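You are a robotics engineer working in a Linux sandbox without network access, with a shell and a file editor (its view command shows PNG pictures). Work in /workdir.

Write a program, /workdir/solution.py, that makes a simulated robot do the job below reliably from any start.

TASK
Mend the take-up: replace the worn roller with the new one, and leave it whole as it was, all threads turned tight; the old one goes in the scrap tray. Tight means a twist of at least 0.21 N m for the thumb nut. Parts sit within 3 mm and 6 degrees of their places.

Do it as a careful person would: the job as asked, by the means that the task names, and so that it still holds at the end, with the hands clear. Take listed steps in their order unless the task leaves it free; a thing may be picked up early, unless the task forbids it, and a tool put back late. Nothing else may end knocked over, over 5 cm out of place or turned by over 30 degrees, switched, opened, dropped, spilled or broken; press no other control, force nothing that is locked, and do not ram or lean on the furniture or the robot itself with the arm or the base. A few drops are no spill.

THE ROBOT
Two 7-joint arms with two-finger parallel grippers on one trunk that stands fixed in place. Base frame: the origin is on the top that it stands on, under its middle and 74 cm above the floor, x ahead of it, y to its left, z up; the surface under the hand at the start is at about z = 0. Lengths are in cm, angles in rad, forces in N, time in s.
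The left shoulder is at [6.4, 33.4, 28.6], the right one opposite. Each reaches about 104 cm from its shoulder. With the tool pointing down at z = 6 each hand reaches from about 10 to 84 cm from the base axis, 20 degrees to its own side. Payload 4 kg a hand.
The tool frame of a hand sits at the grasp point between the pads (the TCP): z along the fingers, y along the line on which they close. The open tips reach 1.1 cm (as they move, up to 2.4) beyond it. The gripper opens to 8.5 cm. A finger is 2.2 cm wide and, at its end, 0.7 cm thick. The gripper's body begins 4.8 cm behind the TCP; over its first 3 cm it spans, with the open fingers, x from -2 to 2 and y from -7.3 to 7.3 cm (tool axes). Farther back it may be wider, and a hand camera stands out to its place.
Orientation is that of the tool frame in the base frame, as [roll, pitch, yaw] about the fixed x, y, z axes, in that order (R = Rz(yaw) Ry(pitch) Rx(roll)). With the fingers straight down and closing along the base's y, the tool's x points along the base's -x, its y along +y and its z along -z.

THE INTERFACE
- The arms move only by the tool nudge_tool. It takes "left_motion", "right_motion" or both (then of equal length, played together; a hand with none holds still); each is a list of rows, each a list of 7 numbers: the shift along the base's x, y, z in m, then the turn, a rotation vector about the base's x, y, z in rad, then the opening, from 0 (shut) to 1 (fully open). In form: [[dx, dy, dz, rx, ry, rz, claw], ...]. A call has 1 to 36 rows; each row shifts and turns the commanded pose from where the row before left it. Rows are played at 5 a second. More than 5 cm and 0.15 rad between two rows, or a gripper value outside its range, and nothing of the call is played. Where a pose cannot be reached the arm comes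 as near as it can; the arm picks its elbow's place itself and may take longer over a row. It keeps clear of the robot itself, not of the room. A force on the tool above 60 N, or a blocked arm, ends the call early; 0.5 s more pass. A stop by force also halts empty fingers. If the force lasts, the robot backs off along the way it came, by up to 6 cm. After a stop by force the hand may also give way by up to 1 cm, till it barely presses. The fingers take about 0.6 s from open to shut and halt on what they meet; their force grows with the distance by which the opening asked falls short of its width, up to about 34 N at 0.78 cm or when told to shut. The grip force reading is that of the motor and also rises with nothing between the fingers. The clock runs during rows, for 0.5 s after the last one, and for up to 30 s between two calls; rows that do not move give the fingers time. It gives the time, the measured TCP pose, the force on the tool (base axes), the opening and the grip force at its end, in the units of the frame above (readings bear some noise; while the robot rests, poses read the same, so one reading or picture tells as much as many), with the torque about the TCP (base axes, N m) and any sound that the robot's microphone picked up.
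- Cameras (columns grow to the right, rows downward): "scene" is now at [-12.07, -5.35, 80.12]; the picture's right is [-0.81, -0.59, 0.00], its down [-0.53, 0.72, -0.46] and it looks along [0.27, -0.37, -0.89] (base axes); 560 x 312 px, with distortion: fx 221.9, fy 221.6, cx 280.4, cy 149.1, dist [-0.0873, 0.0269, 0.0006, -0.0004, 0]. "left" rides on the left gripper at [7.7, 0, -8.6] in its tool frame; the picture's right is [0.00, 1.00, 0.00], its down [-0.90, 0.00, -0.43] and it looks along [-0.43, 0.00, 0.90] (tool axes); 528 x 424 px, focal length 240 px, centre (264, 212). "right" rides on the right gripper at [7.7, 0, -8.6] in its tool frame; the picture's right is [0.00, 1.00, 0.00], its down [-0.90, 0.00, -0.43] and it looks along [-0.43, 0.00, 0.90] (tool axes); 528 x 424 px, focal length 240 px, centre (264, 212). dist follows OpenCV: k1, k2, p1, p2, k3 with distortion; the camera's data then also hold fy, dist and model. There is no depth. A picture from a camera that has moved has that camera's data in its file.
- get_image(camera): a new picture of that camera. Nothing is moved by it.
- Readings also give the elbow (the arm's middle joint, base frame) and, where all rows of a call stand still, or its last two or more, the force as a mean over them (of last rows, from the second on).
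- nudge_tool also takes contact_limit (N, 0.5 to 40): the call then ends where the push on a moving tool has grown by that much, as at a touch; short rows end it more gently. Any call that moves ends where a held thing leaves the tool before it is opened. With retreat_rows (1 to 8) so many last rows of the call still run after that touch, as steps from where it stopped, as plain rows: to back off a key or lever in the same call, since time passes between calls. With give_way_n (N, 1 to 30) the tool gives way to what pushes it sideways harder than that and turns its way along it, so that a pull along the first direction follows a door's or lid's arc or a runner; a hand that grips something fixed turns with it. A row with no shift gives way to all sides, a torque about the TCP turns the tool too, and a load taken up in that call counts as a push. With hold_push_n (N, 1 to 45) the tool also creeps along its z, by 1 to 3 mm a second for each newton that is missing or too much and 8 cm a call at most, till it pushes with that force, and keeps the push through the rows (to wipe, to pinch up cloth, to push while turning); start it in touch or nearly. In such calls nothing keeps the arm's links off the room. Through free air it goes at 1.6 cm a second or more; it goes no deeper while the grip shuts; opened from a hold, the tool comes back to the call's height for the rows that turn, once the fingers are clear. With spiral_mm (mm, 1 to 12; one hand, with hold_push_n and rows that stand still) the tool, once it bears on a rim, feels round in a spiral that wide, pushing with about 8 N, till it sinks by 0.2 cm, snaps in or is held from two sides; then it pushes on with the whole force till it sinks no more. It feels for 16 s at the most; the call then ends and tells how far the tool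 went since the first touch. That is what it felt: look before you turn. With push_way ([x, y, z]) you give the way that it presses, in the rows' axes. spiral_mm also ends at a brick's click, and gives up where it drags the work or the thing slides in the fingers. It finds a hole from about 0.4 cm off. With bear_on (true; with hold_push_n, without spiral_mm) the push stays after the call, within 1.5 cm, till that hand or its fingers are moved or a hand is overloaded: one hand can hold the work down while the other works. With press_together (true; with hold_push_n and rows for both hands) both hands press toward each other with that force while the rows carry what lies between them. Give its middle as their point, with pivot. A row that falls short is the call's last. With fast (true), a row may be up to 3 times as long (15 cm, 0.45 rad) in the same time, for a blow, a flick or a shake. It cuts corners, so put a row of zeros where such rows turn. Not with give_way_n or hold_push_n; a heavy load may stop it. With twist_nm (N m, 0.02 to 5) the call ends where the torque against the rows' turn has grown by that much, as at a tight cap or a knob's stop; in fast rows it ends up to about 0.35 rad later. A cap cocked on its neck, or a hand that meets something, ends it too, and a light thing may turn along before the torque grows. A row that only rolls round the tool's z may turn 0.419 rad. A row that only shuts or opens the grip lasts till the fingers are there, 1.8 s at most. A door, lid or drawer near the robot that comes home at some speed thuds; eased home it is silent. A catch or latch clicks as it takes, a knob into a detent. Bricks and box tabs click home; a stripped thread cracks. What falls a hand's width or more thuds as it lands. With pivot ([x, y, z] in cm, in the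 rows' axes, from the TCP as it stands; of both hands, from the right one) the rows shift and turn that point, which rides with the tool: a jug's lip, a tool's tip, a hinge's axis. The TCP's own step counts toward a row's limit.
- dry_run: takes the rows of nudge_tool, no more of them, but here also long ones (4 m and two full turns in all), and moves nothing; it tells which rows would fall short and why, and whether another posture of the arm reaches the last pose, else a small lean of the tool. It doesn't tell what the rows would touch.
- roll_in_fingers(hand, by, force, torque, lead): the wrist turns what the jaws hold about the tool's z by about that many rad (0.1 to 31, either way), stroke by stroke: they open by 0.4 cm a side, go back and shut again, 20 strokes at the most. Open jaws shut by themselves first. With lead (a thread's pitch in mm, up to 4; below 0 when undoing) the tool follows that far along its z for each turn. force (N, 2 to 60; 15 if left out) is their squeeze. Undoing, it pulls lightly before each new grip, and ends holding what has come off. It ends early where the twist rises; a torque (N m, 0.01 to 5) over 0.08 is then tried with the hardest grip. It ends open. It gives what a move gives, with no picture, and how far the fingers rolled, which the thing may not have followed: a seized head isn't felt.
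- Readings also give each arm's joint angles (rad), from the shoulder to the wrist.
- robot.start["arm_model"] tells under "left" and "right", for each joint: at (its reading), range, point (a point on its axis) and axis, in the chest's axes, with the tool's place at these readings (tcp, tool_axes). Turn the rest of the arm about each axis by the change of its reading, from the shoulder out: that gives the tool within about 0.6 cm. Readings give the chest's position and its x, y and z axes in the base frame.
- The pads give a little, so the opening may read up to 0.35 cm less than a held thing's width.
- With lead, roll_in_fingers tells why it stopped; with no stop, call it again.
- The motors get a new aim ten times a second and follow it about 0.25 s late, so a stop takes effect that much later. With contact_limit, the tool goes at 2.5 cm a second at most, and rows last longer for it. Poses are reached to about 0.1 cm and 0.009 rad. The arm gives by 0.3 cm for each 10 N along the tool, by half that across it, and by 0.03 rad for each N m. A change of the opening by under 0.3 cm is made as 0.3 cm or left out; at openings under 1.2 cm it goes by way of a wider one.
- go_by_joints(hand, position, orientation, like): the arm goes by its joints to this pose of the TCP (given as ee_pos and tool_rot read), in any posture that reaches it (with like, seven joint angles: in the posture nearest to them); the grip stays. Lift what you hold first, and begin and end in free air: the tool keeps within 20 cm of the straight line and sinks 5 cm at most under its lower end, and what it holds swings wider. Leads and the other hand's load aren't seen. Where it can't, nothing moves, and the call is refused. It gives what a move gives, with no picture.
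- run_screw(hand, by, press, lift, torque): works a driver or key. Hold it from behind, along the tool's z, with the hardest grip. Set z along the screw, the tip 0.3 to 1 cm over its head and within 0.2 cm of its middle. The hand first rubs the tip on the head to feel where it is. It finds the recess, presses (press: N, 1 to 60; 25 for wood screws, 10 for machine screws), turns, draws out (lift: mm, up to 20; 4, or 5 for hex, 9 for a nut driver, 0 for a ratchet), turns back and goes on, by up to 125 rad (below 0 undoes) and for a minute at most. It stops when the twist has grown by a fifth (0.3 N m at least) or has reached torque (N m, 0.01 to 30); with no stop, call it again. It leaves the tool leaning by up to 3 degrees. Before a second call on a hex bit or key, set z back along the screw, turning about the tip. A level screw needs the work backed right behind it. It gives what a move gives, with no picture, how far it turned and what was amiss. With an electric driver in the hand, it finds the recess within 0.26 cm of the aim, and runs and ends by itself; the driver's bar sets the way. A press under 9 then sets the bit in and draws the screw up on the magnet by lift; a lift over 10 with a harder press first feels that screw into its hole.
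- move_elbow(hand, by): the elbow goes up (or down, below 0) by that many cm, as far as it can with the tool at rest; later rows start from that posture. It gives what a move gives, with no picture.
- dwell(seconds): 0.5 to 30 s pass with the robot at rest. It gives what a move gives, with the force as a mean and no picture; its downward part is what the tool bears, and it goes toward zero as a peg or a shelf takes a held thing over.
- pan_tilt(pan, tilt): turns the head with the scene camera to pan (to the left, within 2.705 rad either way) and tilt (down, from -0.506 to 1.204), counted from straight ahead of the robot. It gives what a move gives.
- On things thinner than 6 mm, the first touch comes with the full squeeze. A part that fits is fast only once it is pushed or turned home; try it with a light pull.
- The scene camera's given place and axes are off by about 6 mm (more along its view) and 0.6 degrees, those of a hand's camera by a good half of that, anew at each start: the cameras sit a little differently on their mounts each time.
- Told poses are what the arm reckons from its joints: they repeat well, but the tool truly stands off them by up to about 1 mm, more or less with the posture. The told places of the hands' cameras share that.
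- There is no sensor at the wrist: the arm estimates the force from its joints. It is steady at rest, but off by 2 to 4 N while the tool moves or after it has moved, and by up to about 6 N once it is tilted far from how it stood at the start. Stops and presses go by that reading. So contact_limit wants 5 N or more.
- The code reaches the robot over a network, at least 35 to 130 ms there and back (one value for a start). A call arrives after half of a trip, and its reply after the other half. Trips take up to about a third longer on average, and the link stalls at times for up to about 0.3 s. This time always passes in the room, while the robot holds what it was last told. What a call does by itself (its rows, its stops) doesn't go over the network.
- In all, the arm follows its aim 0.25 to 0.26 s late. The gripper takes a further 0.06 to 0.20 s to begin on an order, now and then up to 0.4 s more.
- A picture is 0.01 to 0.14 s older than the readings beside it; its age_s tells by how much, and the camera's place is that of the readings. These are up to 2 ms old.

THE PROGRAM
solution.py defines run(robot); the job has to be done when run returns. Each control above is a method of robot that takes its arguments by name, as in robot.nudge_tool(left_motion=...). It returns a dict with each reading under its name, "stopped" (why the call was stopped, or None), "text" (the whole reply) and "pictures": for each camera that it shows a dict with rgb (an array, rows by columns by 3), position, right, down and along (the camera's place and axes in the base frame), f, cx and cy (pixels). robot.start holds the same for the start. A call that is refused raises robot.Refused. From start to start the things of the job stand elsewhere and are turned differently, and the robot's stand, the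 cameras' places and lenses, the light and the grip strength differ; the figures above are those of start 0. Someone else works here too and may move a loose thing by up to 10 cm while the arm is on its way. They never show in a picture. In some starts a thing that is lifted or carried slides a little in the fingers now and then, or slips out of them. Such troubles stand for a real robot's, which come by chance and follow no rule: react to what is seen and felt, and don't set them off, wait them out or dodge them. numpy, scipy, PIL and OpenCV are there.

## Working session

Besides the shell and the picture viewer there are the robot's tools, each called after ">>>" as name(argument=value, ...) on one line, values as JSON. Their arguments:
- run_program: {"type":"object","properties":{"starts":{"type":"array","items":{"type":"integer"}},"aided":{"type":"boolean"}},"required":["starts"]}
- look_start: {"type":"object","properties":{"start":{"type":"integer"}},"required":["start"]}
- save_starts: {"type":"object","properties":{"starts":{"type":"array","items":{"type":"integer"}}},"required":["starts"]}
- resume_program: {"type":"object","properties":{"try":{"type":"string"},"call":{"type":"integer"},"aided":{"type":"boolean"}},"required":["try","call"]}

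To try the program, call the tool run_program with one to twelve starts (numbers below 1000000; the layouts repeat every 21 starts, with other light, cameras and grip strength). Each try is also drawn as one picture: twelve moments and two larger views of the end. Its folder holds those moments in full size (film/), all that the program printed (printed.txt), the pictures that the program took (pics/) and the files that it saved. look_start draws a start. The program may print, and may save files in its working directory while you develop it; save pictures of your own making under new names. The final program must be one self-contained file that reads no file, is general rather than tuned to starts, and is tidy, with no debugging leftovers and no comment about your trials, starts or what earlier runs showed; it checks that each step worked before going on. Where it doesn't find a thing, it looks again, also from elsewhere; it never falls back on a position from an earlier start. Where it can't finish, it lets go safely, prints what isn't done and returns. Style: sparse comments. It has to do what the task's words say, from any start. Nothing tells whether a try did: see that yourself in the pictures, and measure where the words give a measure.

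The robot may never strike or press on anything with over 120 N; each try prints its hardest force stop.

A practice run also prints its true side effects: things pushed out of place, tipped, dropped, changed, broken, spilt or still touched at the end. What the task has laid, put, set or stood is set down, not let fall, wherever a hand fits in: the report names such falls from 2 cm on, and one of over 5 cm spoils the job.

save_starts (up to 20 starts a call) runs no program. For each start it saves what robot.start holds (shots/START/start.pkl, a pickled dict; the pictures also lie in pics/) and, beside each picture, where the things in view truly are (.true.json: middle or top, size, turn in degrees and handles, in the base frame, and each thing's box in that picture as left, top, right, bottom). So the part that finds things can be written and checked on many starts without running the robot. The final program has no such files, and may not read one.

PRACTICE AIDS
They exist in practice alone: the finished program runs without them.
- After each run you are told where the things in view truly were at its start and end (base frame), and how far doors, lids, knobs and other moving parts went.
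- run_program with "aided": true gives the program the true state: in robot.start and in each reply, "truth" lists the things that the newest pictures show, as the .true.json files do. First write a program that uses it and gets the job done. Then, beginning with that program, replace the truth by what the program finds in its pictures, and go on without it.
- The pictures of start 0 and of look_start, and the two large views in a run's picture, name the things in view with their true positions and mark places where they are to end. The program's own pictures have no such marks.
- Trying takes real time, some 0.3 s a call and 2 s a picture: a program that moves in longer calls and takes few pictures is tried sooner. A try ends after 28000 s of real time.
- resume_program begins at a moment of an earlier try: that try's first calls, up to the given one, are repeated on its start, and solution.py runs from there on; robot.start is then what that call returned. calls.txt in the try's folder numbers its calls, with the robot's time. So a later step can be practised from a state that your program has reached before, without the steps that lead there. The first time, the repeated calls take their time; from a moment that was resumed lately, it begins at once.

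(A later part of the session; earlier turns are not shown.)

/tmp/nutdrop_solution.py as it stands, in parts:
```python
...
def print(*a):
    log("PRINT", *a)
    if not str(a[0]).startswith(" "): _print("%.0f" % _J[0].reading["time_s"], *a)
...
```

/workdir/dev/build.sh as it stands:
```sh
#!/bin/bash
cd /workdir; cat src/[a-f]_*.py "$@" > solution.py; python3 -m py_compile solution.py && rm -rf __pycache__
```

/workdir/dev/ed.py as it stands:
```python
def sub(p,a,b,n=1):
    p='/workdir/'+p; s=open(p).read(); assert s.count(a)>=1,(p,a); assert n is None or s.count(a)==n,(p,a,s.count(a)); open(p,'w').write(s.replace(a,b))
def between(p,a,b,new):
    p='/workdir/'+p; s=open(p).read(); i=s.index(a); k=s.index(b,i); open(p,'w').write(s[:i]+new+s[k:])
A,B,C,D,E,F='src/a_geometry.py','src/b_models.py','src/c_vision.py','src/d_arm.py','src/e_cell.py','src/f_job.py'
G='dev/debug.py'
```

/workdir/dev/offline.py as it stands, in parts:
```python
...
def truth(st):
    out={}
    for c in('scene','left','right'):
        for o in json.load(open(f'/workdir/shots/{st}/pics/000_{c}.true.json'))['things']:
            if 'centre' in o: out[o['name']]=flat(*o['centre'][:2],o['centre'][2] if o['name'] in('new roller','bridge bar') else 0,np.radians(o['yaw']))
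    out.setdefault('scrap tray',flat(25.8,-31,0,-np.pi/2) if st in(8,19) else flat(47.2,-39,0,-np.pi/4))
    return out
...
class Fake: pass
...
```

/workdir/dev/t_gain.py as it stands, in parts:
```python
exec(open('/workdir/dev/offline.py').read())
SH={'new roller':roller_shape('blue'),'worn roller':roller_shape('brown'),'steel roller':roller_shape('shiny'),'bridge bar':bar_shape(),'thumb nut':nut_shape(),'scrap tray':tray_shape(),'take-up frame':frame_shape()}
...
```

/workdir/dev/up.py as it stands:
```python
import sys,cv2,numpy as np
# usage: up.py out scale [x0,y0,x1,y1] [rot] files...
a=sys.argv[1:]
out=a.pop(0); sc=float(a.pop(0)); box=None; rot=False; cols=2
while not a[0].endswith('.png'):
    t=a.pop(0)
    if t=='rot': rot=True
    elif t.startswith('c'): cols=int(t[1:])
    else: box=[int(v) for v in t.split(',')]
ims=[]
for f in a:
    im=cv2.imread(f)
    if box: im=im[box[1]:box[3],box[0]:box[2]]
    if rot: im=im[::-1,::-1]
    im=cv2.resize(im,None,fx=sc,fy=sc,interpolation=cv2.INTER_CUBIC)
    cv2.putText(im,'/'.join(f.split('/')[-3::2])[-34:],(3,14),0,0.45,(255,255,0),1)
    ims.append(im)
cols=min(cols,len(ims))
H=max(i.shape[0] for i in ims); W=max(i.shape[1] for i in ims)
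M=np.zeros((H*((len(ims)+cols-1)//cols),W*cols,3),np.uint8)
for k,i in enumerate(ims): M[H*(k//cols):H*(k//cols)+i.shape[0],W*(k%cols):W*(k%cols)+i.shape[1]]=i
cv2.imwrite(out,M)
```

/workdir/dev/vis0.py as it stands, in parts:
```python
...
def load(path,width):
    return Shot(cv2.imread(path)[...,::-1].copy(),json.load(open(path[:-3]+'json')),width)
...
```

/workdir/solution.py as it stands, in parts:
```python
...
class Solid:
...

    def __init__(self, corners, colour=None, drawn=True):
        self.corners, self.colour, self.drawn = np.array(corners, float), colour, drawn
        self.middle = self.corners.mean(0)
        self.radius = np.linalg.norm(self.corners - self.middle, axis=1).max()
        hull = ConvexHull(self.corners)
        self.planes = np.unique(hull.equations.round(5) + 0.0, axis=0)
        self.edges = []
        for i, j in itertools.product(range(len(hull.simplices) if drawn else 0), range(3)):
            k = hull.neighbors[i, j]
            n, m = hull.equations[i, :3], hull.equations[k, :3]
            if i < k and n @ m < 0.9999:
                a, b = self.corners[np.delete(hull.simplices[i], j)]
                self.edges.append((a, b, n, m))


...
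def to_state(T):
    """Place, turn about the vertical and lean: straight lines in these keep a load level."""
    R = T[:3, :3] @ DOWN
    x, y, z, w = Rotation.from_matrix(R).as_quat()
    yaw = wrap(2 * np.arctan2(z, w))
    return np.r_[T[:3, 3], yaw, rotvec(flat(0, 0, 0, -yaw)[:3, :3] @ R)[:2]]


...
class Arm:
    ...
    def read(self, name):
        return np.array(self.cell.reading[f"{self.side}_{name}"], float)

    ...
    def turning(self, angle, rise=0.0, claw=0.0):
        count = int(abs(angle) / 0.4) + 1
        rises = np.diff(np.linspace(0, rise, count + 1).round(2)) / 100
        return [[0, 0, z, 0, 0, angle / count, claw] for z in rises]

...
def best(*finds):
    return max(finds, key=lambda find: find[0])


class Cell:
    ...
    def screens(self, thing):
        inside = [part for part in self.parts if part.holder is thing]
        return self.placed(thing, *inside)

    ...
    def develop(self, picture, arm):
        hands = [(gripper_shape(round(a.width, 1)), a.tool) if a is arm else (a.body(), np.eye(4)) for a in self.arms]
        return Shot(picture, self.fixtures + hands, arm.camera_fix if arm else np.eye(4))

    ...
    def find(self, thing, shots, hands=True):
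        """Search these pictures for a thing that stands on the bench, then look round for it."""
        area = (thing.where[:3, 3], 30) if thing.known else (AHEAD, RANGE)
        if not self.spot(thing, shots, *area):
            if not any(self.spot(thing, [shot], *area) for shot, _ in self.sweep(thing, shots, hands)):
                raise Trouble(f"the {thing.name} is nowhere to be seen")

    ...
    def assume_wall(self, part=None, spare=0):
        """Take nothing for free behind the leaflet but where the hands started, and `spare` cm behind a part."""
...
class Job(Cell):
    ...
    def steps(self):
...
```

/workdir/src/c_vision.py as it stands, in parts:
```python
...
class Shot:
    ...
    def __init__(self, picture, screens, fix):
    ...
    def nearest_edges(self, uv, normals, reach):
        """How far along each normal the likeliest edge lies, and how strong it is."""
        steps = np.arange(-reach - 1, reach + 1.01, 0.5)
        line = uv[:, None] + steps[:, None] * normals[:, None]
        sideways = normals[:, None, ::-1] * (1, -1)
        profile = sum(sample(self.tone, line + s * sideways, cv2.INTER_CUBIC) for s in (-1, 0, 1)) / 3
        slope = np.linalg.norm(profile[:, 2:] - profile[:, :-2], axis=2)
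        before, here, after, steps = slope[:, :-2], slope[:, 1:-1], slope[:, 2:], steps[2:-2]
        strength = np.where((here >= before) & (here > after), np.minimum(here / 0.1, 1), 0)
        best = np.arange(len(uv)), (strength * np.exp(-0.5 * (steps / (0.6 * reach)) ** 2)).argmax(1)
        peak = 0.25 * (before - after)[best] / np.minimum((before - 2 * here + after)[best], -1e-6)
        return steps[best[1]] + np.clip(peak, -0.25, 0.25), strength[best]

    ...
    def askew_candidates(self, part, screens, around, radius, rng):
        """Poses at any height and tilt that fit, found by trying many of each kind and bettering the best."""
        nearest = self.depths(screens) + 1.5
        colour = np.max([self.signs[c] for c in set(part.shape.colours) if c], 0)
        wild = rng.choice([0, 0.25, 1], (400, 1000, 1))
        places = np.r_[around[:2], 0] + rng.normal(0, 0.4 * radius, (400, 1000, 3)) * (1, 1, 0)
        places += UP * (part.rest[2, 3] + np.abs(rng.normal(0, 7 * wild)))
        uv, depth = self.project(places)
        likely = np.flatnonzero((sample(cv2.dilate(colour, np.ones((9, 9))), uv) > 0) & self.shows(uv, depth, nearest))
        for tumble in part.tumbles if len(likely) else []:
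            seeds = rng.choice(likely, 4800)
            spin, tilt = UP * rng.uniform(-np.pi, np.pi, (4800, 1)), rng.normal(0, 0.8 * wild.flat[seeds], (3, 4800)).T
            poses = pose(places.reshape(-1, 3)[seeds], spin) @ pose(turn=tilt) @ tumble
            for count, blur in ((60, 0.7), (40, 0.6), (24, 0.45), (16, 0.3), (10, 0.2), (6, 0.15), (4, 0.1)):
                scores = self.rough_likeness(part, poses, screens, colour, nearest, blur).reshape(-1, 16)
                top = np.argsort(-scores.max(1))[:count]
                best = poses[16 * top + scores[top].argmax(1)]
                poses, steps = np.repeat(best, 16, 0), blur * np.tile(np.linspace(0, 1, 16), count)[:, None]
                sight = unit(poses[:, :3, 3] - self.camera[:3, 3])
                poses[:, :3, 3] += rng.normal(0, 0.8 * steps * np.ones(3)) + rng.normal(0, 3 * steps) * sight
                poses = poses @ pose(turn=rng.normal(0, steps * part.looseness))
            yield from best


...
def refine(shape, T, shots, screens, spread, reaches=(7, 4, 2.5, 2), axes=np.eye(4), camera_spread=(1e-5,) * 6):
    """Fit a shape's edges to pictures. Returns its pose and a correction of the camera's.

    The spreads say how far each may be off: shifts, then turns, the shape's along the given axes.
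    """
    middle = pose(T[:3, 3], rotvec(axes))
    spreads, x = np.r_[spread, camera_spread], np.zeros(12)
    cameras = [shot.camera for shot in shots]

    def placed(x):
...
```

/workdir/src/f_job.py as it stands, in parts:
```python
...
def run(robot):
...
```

```bash
cd /workdir && export OMP_NUM_THREADS=1 && python3 - <<'E'
exec(open('dev/ed.py').read())
sub(D,'x, y, z, w = Rotation.from_matrix(R).as_quat()','*_, z, w = Rotation.from_matrix(R).as_quat()')
sub(A,'''    def __init__(self, corners, colour=None, drawn=True):
        self.corners, self.colour, self.drawn = np.array(corners, float), colour, drawn''','''    def __init__(self, points, colour=None, drawn=True):
        self.corners, self.colour, self.drawn = np.array(points, float), colour, drawn''')
sub(C,'''        best = np.arange(len(uv)), (strength''','''        edge = np.arange(len(uv)), (strength''')
sub(C,'''0.25 * (before - after)[best] / np.minimum((before - 2 * here + after)[best], -1e-6)
        return steps[best[1]] + np.clip(peak, -0.25, 0.25), strength[best]''','''0.25 * (before - after)[edge] / np.minimum((before - 2 * here + after)[edge], -1e-6)
        return steps[edge[1]] + np.clip(peak, -0.25, 0.25), strength[edge]''')
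sub(C,'best = poses[16 * top','kept = poses[16 * top')
sub(C,'np.repeat(best, 16, 0)','np.repeat(kept, 16, 0)')
sub(C,'yield from best','yield from kept')
E
dev/build.sh && python3 -m py_compile solution.py && awk 'length>120' solution.py; diff /tmp/final_060.py solution.py | grep -c '^>' ; grep -n "\bbest\b" src/c_vision.py; python3 - <<'E'
exec(open('/workdir/dev/offline.py').read())
r=Fake(); r.start=pickle.load(open('/workdir/shots/1000/start.pkl','rb')); j=Job(r)
p=r.start['pictures']; shots=[j.develop(p['scene'],None)]+[j.develop(p[a.side],a) for a in j.arms]
j.find(j.leaflet,shots,hands=False); j.assume_wall(); j.find(j.frame,shots,hands=False); j.find(j.tray,shots); j.find(j.new,shots)
print([t.T[:3,3].round(1) for t in (j.frame,j.tray,j.new)],[T[:3,3].round(1) for T in truth(1000).values()])
print(len(list(shots[2].askew_candidates(j.new,j.screens(j.new),j.new.T[:3,3],10,j.rng))), j.arms[0].turning(1.0,0.1))
E
cp solution.py /tmp/final_062.py; md5sum solution.py
```

```text
29
192:        """Poses at any height and tilt that fit, found by trying many of each kind and bettering the best."""
[array([ 11.9, -14.7,  -0. ]), array([ 46.3, -37.7,  -0. ]), array([ 21. , -43.2,   2.1])] [array([ 12.8, -15.2,   0. ]), array([ 20.7, -42.6,   2.1]), array([ 12.8, -15.2,   0. ]), array([ 12.8, -15.2,  10.7]), array([ 18.4, -20.2,   0. ]), array([ 12.8, -15.2,   0. ]), array([41. , -5.4,  0. ]), array([ 47.2, -39. ,   0. ])]
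20 [[0, 0, np.float64(0.0003), 0, 0, 0.3333333333333333, 0.0], [0, 0, np.float64(0.0004000000000000001), 0, 0, 0.3333333333333333, 0.0], [0, 0, np.float64(0.0003), 0, 0, 0.3333333333333333, 0.0]]
a1a0fc4fbb182eaa752b2b99f4484d6a  solution.py
```

>>> run_program(starts=[717,718,719,720,721,722,723,724,725,726,727,728])

```text
start 717: the program ran to its end; ended at 1054 s after 524 calls; force stops 0; side effects: none; picture: runs/062_start717/film.png
truly, at the start (base frame, cm): take-up frame middle [12.5, -17.0, 6.5], turned -17.0 degrees; new roller middle [25.0, -54.7, 2.1], turned -37.0 degrees; steel roller middle [12.5, -17.0, 7.9], turned -17.0 degrees; bridge bar middle [12.5, -17.0, 10.7], turned -17.0 degrees; thumb nut middle [5.3, -14.7, 12.4], turned -17.0 degrees; thumb nut middle [19.7, -19.2, 12.4], turned -17.0 degrees; scrap tray top [47.2, -39.0, 0.4], turned -45.0 degrees; take-up leaflet middle [48.5, -5.9, 13.3], turned -50.0 degrees; scrap tray middle [47.2, -39.0, 1.4], turned -45.0 degrees
truly, at the end (base frame, cm): take-up frame middle [12.5, -16.9, 6.5], turned -18.0 degrees; new roller middle [12.6, -16.9, 3.7], turned -18.0 degrees; steel roller middle [12.5, -16.8, 7.9], turned -17.0 degrees; bridge bar middle [12.5, -16.9, 10.7], turned -17.0 degrees; thumb nut middle [5.4, -14.6, 12.4], turned 91.0 degrees; thumb nut middle [19.7, -19.2, 12.4], turned 84.0 degrees; worn roller middle [47.2, -39.0, 2.5], turned -45.0 degrees; scrap tray top [47.2, -39.0, 0.4], turned -45.0 degrees; take-up leaflet middle [48.5, -5.9, 13.3], turned -50.0 degrees
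Trying again: the bridge bar slipped out of the fingers.
The take-up is mended.

start 718: the program ran to its end; ended at 1068 s after 525 calls; force stops 0; side effects: none; picture: runs/062_start718/film.png
truly, at the start (base frame, cm): take-up frame middle [13.3, -16.7, 6.5], turned -16.0 degrees; new roller middle [38.0, -45.9, 2.1], turned -32.0 degrees; steel roller middle [13.3, -16.7, 7.9], turned -16.0 degrees; bridge bar middle [13.3, -16.7, 10.7], turned -16.0 degrees; thumb nut middle [6.1, -14.7, 12.4], turned -16.0 degrees; thumb nut middle [20.5, -18.8, 12.4], turned -16.0 degrees; worn roller middle [13.3, -16.7, 3.7], turned -16.0 degrees; scrap tray top [47.2, -39.0, 0.4], turned -45.0 degrees; take-up leaflet middle [51.6, -16.9, 13.3], turned -43.0 degrees; scrap tray middle [47.2, -39.0, 1.4], turned -45.0 degrees
truly, at the end (base frame, cm): take-up frame middle [13.3, -16.8, 6.5], turned -16.0 degrees; new roller middle [13.3, -16.7, 3.7], turned -16.0 degrees; steel roller middle [13.2, -16.8, 7.9], turned -16.0 degrees; bridge bar middle [13.3, -16.8, 10.7], turned -16.0 degrees; thumb nut middle [6.1, -14.7, 12.4], turned -103.0 degrees; thumb nut middle [20.5, -18.9, 12.4], turned 96.0 degrees; worn roller middle [47.3, -39.1, 2.5], turned 135.0 degrees; scrap tray top [47.2, -39.0, 0.4], turned -45.0 degrees; take-up leaflet middle [51.6, -16.9, 13.3], turned -43.0 degrees
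The take-up is mended.

start 719: the program ran to its end; ended at 1081 s after 589 calls; force stops 0; side effects: none; picture: runs/062_start719/film.png
truly, at the start (base frame, cm): take-up frame middle [14.5, -19.7, 6.5], turned -65.0 degrees; new roller middle [31.3, -46.5, 2.1], turned -20.0 degrees; steel roller middle [14.5, -19.7, 7.9], turned -65.0 degrees; bridge bar middle [14.5, -19.7, 10.7], turned -65.0 degrees; thumb nut middle [11.4, -12.9, 12.4], turned -65.0 degrees; thumb nut middle [17.6, -26.5, 12.4], turned -65.0 degrees; worn roller middle [14.5, -19.7, 3.7], turned -65.0 degrees; scrap tray top [47.2, -39.0, 0.4], turned -45.0 degrees; take-up leaflet middle [48.0, -5.5, 13.3], turned -39.0 degrees; scrap tray middle [47.2, -39.0, 1.4], turned -45.0 degrees
truly, at the end (base frame, cm): take-up frame middle [14.5, -19.7, 6.5], turned -65.0 degrees; new roller middle [14.5, -19.8, 3.7], turned -65.0 degrees; steel roller middle [14.5, -19.7, 7.9], turned -65.0 degrees; bridge bar middle [14.6, -19.7, 10.7], turned -66.0 degrees; thumb nut middle [11.4, -12.9, 12.4], turned -142.0 degrees; thumb nut middle [17.6, -26.5, 12.4], turned -90.0 degrees; worn roller middle [47.2, -38.9, 2.5], turned -45.0 degrees; scrap tray top [47.2, -39.0, 0.4], turned -45.0 degrees; take-up leaflet middle [48.0, -5.5, 13.3], turned -39.0 degrees
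Trying again: the steel roller slipped out of the fingers.
The take-up is mended.

start 720: the program ran to its end; ended at 1205 s after 628 calls; force stops 0; side effects: none; picture: runs/062_start720/film.png
truly, at the start (base frame, cm): take-up frame middle [12.8, -19.1, 6.5], turned -56.0 degrees; new roller middle [20.9, -42.7, 2.1], turned -65.0 degrees; steel roller middle [12.8, -19.1, 7.9], turned -56.0 degrees; bridge bar middle [12.8, -19.1, 10.7], turned -56.0 degrees; thumb nut middle [8.6, -12.9, 12.4], turned -56.0 degrees; thumb nut middle [17.0, -25.3, 12.4], turned -56.0 degrees; worn roller middle [12.8, -19.1, 3.7], turned -56.0 degrees; scrap tray top [47.2, -39.0, 0.4], turned -45.0 degrees; take-up leaflet middle [51.6, -18.4, 13.3], turned -48.0 degrees; scrap tray middle [47.2, -39.0, 1.4], turned -45.0 degrees
truly, at the end (base frame, cm): take-up frame middle [12.9, -19.0, 6.5], turned -57.0 degrees; new roller middle [12.9, -19.1, 3.7], turned -57.0 degrees; steel roller middle [12.9, -19.1, 7.9], turned -57.0 degrees; bridge bar middle [12.9, -19.0, 10.7], turned -57.0 degrees; thumb nut middle [8.8, -12.8, 12.4], turned 40.0 degrees; thumb nut middle [17.0, -25.3, 12.4], turned 4.0 degrees; worn roller middle [47.3, -39.1, 2.5], turned -45.0 degrees; scrap tray top [47.2, -39.0, 0.4], turned -45.0 degrees; take-up leaflet middle [51.6, -18.4, 13.3], turned -48.0 degrees
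Trying again: the steel roller slipped out of the fingers.
Trying again: the steel roller is not where it was.
Trying again: the steel roller slipped out of the fingers.
Trying again: the steel roller slipped out of the fingers.
The take-up is mended.

start 721: the program ran to its end; ended at 1140 s after 632 calls; force stops 0; side effects: none; picture: runs/062_start721/film.png
truly, at the start (base frame, cm): take-up frame middle [10.0, -15.5, 6.5], turned -65.0 degrees; new roller middle [18.4, -47.8, 2.1], turned -27.0 degrees; steel roller middle [10.0, -15.5, 7.9], turned -65.0 degrees; bridge bar middle [10.0, -15.5, 10.7], turned -65.0 degrees; thumb nut middle [6.8, -8.7, 12.4], turned -65.0 degrees; thumb nut middle [13.2, -22.3, 12.4], turned -65.0 degrees; worn roller middle [10.0, -15.5, 3.7], turned -65.0 degrees; scrap tray top [47.2, -39.0, 0.4], turned -45.0 degrees; take-up leaflet middle [44.4, -4.1, 13.3], turned -38.0 degrees; scrap tray middle [47.2, -39.0, 1.4], turned -45.0 degrees
truly, at the end (base frame, cm): take-up frame middle [10.0, -15.4, 6.5], turned -66.0 degrees; new roller middle [9.9, -15.4, 3.7], turned -66.0 degrees; steel roller middle [10.0, -15.4, 7.9], turned -66.0 degrees; bridge bar middle [10.0, -15.5, 10.7], turned -65.0 degrees; thumb nut middle [6.9, -8.6, 12.4], turned 49.0 degrees; thumb nut middle [13.1, -22.3, 12.4], turned 8.0 degrees; worn roller middle [47.3, -38.9, 2.5], turned -45.0 degrees; scrap tray top [47.2, -39.0, 0.4], turned -45.0 degrees; take-up leaflet middle [44.4, -4.1, 13.3], turned -38.0 degrees
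Trying again: the bridge bar is not where it was.
Trying again: the bridge bar slipped out of the fingers.
Trying again: the bridge bar slipped out of the fingers.
The take-up is mended.

start 722: the program ran to its end; ended at 1018 s after 482 calls; force stops 0; side effects: none; picture: runs/062_start722/film.png
truly, at the start (base frame, cm): take-up frame middle [14.5, 6.1, 6.5], turned -72.0 degrees; new roller middle [4.9, -13.9, 2.1], turned -109.0 degrees; steel roller middle [14.5, 6.1, 7.9], turned -72.0 degrees; bridge bar middle [14.5, 6.1, 10.7], turned -72.0 degrees; thumb nut middle [12.2, 13.2, 12.4], turned -72.0 degrees; thumb nut middle [16.8, -1.0, 12.4], turned -72.0 degrees; worn roller middle [14.5, 6.1, 3.7], turned -72.0 degrees; scrap tray top [25.8, -31.0, 0.4], turned -90.0 degrees; take-up leaflet middle [52.1, -0.7, 13.3], turned -89.0 degrees; scrap tray middle [25.8, -31.0, 1.4], turned -90.0 degrees
truly, at the end (base frame, cm): take-up frame middle [14.3, 5.9, 6.5], turned -74.0 degrees; new roller middle [14.3, 6.0, 3.7], turned -74.0 degrees; steel roller middle [14.3, 5.9, 7.9], turned -74.0 degrees; bridge bar middle [14.4, 5.9, 10.7], turned -74.0 degrees; thumb nut middle [12.2, 13.1, 12.4], turned -59.0 degrees; thumb nut middle [16.4, -1.3, 12.4], turned 26.0 degrees; worn roller middle [25.8, -31.0, 2.5], turned -90.0 degrees; scrap tray top [25.8, -31.0, 0.4], turned -90.0 degrees; scrap tray middle [25.8, -31.0, 1.4], turned -90.0 degrees; take-up leaflet middle [52.1, -0.7, 13.3], turned -89.0 degrees
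The take-up is mended.

start 723: the program ran to its end; ended at 1059 s after 500 calls; force stops 0; side effects: none; picture: runs/062_start723/film.png
truly, at the start (base frame, cm): take-up frame middle [14.8, -18.3, 6.5], turned -35.0 degrees; new roller middle [29.5, -49.3, 2.1], turned -33.0 degrees; steel roller middle [14.8, -18.3, 7.9], turned -35.0 degrees; bridge bar middle [14.8, -18.3, 10.7], turned -35.0 degrees; thumb nut middle [8.7, -14.0, 12.4], turned -35.0 degrees; thumb nut middle [20.9, -22.7, 12.4], turned -35.0 degrees; worn roller middle [14.8, -18.3, 3.7], turned -35.0 degrees; scrap tray top [47.2, -39.0, 0.4], turned -45.0 degrees; take-up leaflet middle [43.3, -7.5, 13.3], turned -38.0 degrees; scrap tray middle [47.2, -39.0, 1.4], turned -45.0 degrees
truly, at the end (base frame, cm): take-up frame middle [14.8, -18.3, 6.5], turned -35.0 degrees; new roller middle [14.7, -18.3, 3.7], turned -35.0 degrees; steel roller middle [14.8, -18.4, 7.9], turned -35.0 degrees; bridge bar middle [14.8, -18.4, 10.7], turned -35.0 degrees; thumb nut middle [8.7, -14.0, 12.4], turned 159.0 degrees; thumb nut middle [20.9, -22.7, 12.4], turned -16.0 degrees; worn roller middle [47.2, -39.0, 2.5], turned -45.0 degrees; scrap tray top [47.2, -39.0, 0.4], turned -45.0 degrees; take-up leaflet middle [43.3, -7.5, 13.3], turned -38.0 degrees
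The take-up is mended.

start 724: the program ran to its end; ended at 1370 s after 791 calls; force stops 0; side effects: none; picture: runs/062_start724/film.png
truly, at the start (base frame, cm): take-up frame middle [14.4, -17.7, 6.5], turned -76.0 degrees; new roller middle [26.6, -34.4, 2.1], turned -7.0 degrees; steel roller middle [14.4, -17.7, 7.9], turned -76.0 degrees; bridge bar middle [14.4, -17.7, 10.7], turned -76.0 degrees; thumb nut middle [12.6, -10.4, 12.4], turned -76.0 degrees; thumb nut middle [16.3, -25.0, 12.4], turned -76.0 degrees; worn roller middle [14.4, -17.7, 3.7], turned -76.0 degrees; scrap tray top [47.2, -39.0, 0.4], turned -45.0 degrees; take-up leaflet middle [51.6, -14.7, 13.3], turned -40.0 degrees; scrap tray middle [47.2, -39.0, 1.4], turned -45.0 degrees
truly, at the end (base frame, cm): take-up frame middle [14.5, -17.8, 6.5], turned -76.0 degrees; new roller middle [14.5, -17.8, 3.7], turned -76.0 degrees; steel roller middle [14.5, -17.8, 7.9], turned -76.0 degrees; bridge bar middle [14.5, -17.8, 10.7], turned -76.0 degrees; thumb nut middle [12.6, -10.5, 12.4], turned -146.0 degrees; thumb nut middle [16.3, -25.1, 12.4], turned 153.0 degrees; worn roller middle [47.4, -39.3, 2.5], turned -45.0 degrees; scrap tray top [47.2, -39.0, 0.4], turned -45.0 degrees; take-up leaflet middle [51.6, -14.7, 13.3], turned -40.0 degrees; scrap tray middle [47.2, -39.0, 1.4], turned -45.0 degrees
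Trying again: the left arm cannot bring the first thumb nut to its place.
Trying again: the first thumb nut sits badly in the fingers.
Trying again: the first thumb nut slipped out of the fingers.
Trying again: the first thumb nut sits badly in the fingers.
The take-up is mended.

start 725: the program ran to its end; ended at 1020 s after 486 calls; force stops 0; side effects: none; picture: runs/062_start725/film.png
truly, at the start (base frame, cm): take-up frame middle [15.0, -19.7, 6.5], turned -49.0 degrees; new roller middle [22.7, -42.8, 2.1], turned -26.0 degrees; steel roller middle [15.0, -19.7, 7.9], turned -49.0 degrees; bridge bar middle [15.0, -19.7, 10.7], turned -49.0 degrees; thumb nut middle [10.1, -14.0, 12.4], turned -49.0 degrees; thumb nut middle [19.9, -25.4, 12.4], turned -49.0 degrees; worn roller middle [15.0, -19.7, 3.7], turned -49.0 degrees; scrap tray top [47.2, -39.0, 0.4], turned -45.0 degrees; take-up leaflet middle [45.1, -4.8, 13.3], turned -48.0 degrees; scrap tray middle [47.2, -39.0, 1.4], turned -45.0 degrees
truly, at the end (base frame, cm): take-up frame middle [15.0, -19.7, 6.5], turned -49.0 degrees; new roller middle [15.1, -19.7, 3.7], turned -49.0 degrees; steel roller middle [15.0, -19.6, 7.9], turned -49.0 degrees; bridge bar middle [15.1, -19.7, 10.7], turned -49.0 degrees; thumb nut middle [10.1, -14.0, 12.4], turned 64.0 degrees; thumb nut middle [19.9, -25.4, 12.4], turned 55.0 degrees; worn roller middle [47.3, -38.9, 2.5], turned -45.0 degrees; scrap tray top [47.2, -39.0, 0.4], turned -45.0 degrees; take-up leaflet middle [45.1, -4.8, 13.3], turned -48.0 degrees
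The take-up is mended.

start 726: the program ran to its end; ended at 1033 s after 498 calls; force stops 0; side effects: none; picture: runs/062_start726/film.png
truly, at the start (base frame, cm): take-up frame middle [14.1, -17.8, 6.5], turned -32.0 degrees; new roller middle [21.0, -48.5, 2.1], turned -62.0 degrees; steel roller middle [14.1, -17.8, 7.9], turned -32.0 degrees; bridge bar middle [14.1, -17.8, 10.7], turned -32.0 degrees; thumb nut middle [7.7, -13.9, 12.4], turned -32.0 degrees; thumb nut middle [20.5, -21.8, 12.4], turned -32.0 degrees; worn roller middle [14.1, -17.8, 3.7], turned -32.0 degrees; scrap tray top [47.2, -39.0, 0.4], turned -45.0 degrees; take-up leaflet middle [45.4, -8.4, 13.3], turned -52.0 degrees; scrap tray middle [47.2, -39.0, 1.4], turned -45.0 degrees
truly, at the end (base frame, cm): take-up frame middle [14.1, -17.8, 6.5], turned -32.0 degrees; new roller middle [14.1, -17.9, 3.7], turned -31.0 degrees; steel roller middle [14.1, -17.9, 7.9], turned -32.0 degrees; bridge bar middle [14.1, -17.9, 10.7], turned -32.0 degrees; thumb nut middle [7.7, -13.9, 12.4], turned -6.0 degrees; thumb nut middle [20.5, -21.8, 12.4], turned 75.0 degrees; worn roller middle [47.2, -38.9, 2.5], turned -45.0 degrees; scrap tray top [47.2, -39.0, 0.4], turned -45.0 degrees; take-up leaflet middle [45.4, -8.4, 13.3], turned -52.0 degrees
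The take-up is mended.

start 727: the program ran to its end; ended at 1079 s after 548 calls; force stops 0; side effects: none; picture: runs/062_start727/film.png
truly, at the start (base frame, cm): take-up frame middle [12.8, -15.2, 6.5], turned -42.0 degrees; new roller middle [20.7, -42.6, 2.1], turned -18.0 degrees; steel roller middle [12.8, -15.2, 7.9], turned -42.0 degrees; bridge bar middle [12.8, -15.2, 10.7], turned -42.0 degrees; thumb nut middle [7.2, -10.2, 12.4], turned -42.0 degrees; thumb nut middle [18.4, -20.2, 12.4], turned -42.0 degrees; worn roller middle [12.8, -15.2, 3.7], turned -42.0 degrees; scrap tray top [47.2, -39.0, 0.4], turned -45.0 degrees; take-up leaflet middle [41.0, -5.4, 13.3], turned -40.0 degrees; scrap tray middle [47.2, -39.0, 1.4], turned -45.0 degrees
truly, at the end (base frame, cm): take-up frame middle [12.8, -15.2, 6.5], turned -42.0 degrees; new roller middle [12.9, -15.2, 3.7], turned -42.0 degrees; steel roller middle [12.9, -15.2, 7.9], turned -42.0 degrees; bridge bar middle [12.8, -15.3, 10.7], turned -42.0 degrees; thumb nut middle [7.3, -10.2, 12.4], turned 64.0 degrees; thumb nut middle [18.4, -20.2, 12.4], turned 63.0 degrees; worn roller middle [47.2, -39.0, 2.5], turned -45.0 degrees; scrap tray top [47.2, -39.0, 0.4], turned -45.0 degrees; take-up leaflet middle [41.0, -5.4, 13.3], turned -40.0 degrees
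Trying again: it does not show how the new roller sits in the fingers.
Trying again: the new roller slipped out of the fingers.
Trying again: the new roller slipped out of the fingers.
Trying again: the bridge bar slipped out of the fingers.
The take-up is mended.

start 728: the program ran to its end; ended at 1116 s after 559 calls; force stops 0; side effects: none; picture: runs/062_start728/film.png
truly, at the start (base frame, cm): take-up frame middle [11.6, -16.1, 6.5], turned -13.0 degrees; new roller middle [35.3, -47.3, 2.1], turned -24.0 degrees; steel roller middle [11.6, -16.1, 7.9], turned -13.0 degrees; bridge bar middle [11.6, -16.1, 10.7], turned -13.0 degrees; thumb nut middle [4.3, -14.4, 12.4], turned -13.0 degrees; thumb nut middle [18.9, -17.9, 12.4], turned -13.0 degrees; worn roller middle [11.6, -16.1, 3.7], turned -13.0 degrees; scrap tray top [47.2, -39.0, 0.4], turned -45.0 degrees; take-up leaflet middle [31.9, -6.3, 13.3], turned -45.0 degrees; scrap tray middle [47.2, -39.0, 1.4], turned -45.0 degrees
truly, at the end (base frame, cm): take-up frame middle [11.6, -16.1, 6.5], turned -13.0 degrees; new roller middle [11.6, -16.1, 3.7], turned -14.0 degrees; steel roller middle [11.6, -16.1, 7.9], turned -13.0 degrees; bridge bar middle [11.6, -16.1, 10.7], turned -13.0 degrees; thumb nut middle [4.3, -14.4, 12.4], turned 87.0 degrees; thumb nut middle [18.9, -17.8, 12.4], turned 156.0 degrees; worn roller middle [47.3, -39.1, 2.5], turned -45.0 degrees; scrap tray top [47.2, -39.0, 0.4], turned -45.0 degrees; take-up leaflet middle [31.9, -6.3, 13.3], turned -45.0 degrees; scrap tray middle [47.2, -39.0, 1.4], turned -45.0 degrees
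Trying again: the right arm was stopped on its way.
The take-up is mended.
```

```bash
cd /workdir && python3 - <<'E'
import glob,os,subprocess
fs=[]
for s in range(717,729):
    f=sorted(glob.glob(f'runs/062_start{s}/pics/*.png'),key=lambda p:int(os.path.basename(p).split('_')[0]))
    fs.append(f[-1])
subprocess.run(['python3','dev/up.py','/tmp/m.png','0.9','64,40,464,424','c4']+fs)
E
grep -n "move_elbow\|go_by_joints" runs/062_start728/calls.txt | cut -d: -f2 | tr '\n' ';'
```

```text
7 37.4 s go_by_joints;20 62.3 s move_elbow;219 479.2 s move_elbow;234 508.9 s move_elbow;258 550.2 s move_elbow;260 556.6 s move_elbow;281 591.5 s move_elbow;283 594.3 s move_elbow;285 600.0 s move_elbow;287 603.2 s move_elbow;293 610.9 s move_elbow;295 619.1 s go_by_joints;349 714.0 s move_elbow;476 947.8 s move_elbow;
```

View /tmp/m.png

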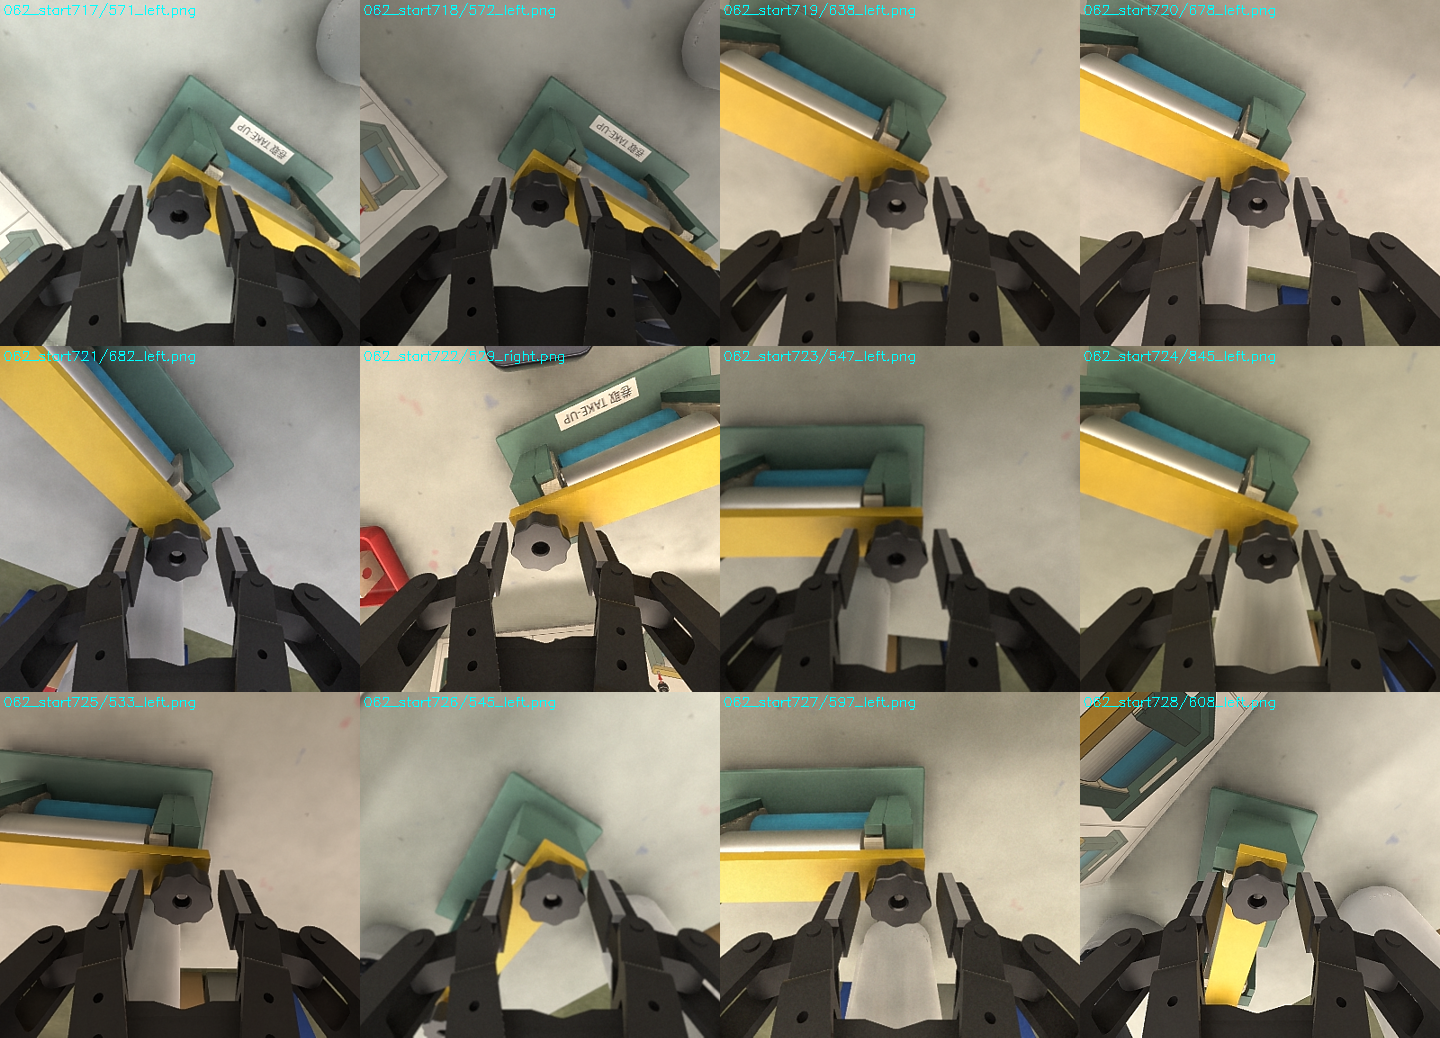

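View /workdir/runs/062_start728/film.png

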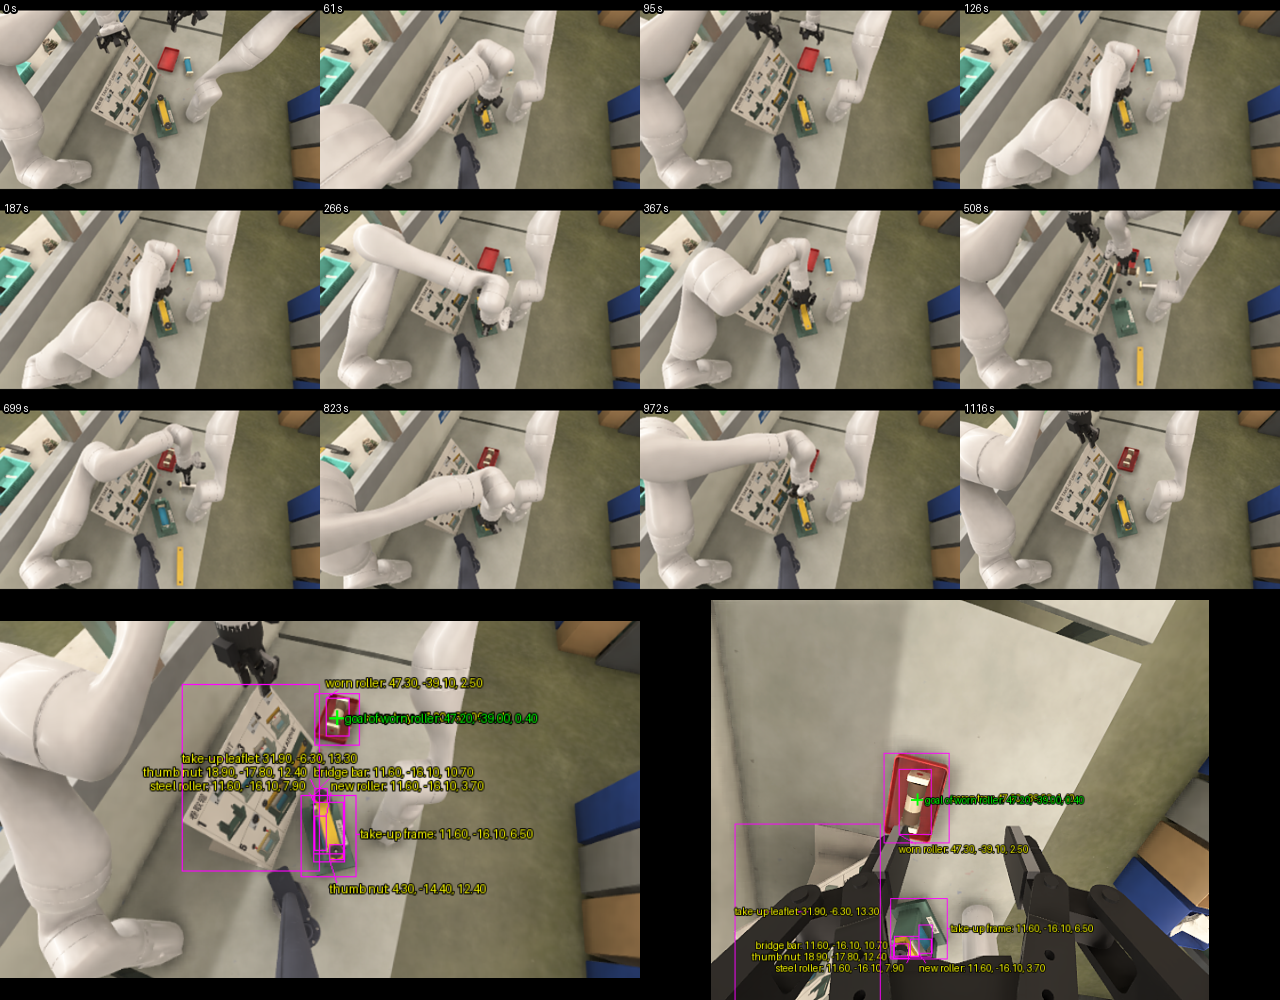

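```bash
cd /workdir && sed -n 276,297p runs/062_start728/calls.txt | tr '\n' ';'; cat > solution.py <<'E'
def run(robot):
    print("stopped:", robot.start["stopped"])
    print("\n".join(l for l in robot.start["text"].split("\n") if l.startswith("right")))
E
```

```text
276 585.5 s nudge_tool;277 585.7 s dry_run;278 586.8 s nudge_tool;279 587.3 s dry_run;280 589.6 s nudge_tool;281 591.5 s move_elbow;282 592.7 s nudge_tool;283 594.3 s move_elbow;284 598.5 s nudge_tool;285 600.0 s move_elbow;286 602.0 s nudge_tool;287 603.2 s move_elbow;288 605.1 s nudge_tool;289 606.1 s dwell;290 606.1 s get_image;291 608.4 s dry_run;292 609.1 s nudge_tool;293 610.9 s move_elbow;294 612.3 s nudge_tool;295 619.1 s go_by_joints;296 619.2 s dry_run;297 620.9 s nudge_tool;
```

>>> resume_program(try="062_start728", call=288)

```text
start 728: the program ran to its end; ended at 605 s after 0 calls; force stops 0; side effects: none; picture: runs/063_start728/film.png
truly, at the start (base frame, cm): take-up frame middle [11.6, -16.1, 6.5], turned -13.0 degrees; new roller middle [35.3, -47.3, 2.1], turned -24.0 degrees; steel roller middle [11.6, -16.1, 7.9], turned -13.0 degrees; bridge bar middle [11.6, -16.1, 10.7], turned -13.0 degrees; thumb nut middle [4.3, -14.4, 12.4], turned -13.0 degrees; thumb nut middle [18.9, -17.9, 12.4], turned -13.0 degrees; worn roller middle [11.6, -16.1, 3.7], turned -13.0 degrees; scrap tray top [47.2, -39.0, 0.4], turned -45.0 degrees; take-up leaflet middle [31.9, -6.3, 13.3], turned -45.0 degrees; scrap tray middle [47.2, -39.0, 1.4], turned -45.0 degrees
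truly, at the end (base frame, cm): take-up frame middle [11.6, -16.1, 6.5], turned -13.0 degrees; new roller middle [5.9, 14.1, 2.1], turned -150.0 degrees; steel roller middle [22.0, -40.1, 2.1], turned 60.0 degrees; bridge bar middle [-14.0, -12.0, 0.6], turned -30.0 degrees; thumb nut middle [30.1, -30.1, 1.1], turned -73.0 degrees; thumb nut middle [28.0, -22.1, 1.1], turned 25.0 degrees; worn roller middle [47.3, -39.1, 2.5], turned -45.0 degrees; scrap tray top [47.2, -39.0, 0.4], turned -45.0 degrees; take-up leaflet middle [31.9, -6.3, 13.3], turned -45.0 degrees; scrap tray middle [47.2, -39.0, 1.4], turned -45.0 degrees
stopped: None
right_ee_pos: [53.46, -53.26, 38.05]
right_tool_rot: [3.14, 0.002, -0.393]
right_contact_force: [-0.4, 0.7, -0.5]
right_wrist_torque: [0.0, -0.09, -0.02]
right_gripper_width: 5.38
right_gripper_force: 0.1
right_joint angles: [-3.063, -0.876, -1.449, 0.923, -1.031, 2.049, 0.632]
right_elbow: [38.62, -29.42, 55.01]
right hand out of reach, approached as far as the arm can: row 4 (row 4: joint 1, 6 at its end (1 is at the shoulder); short by 1.2 cm and 0.087 rad)
right joints allow a turn about the tool's z of: [3.665, -2.443]
```

```bash
cd /workdir && cp /tmp/final_062.py solution.py && md5sum solution.py && cmp solution.py runs/062_start717/solution.py && echo same
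```

```text
a1a0fc4fbb182eaa752b2b99f4484d6a  solution.py
same
```

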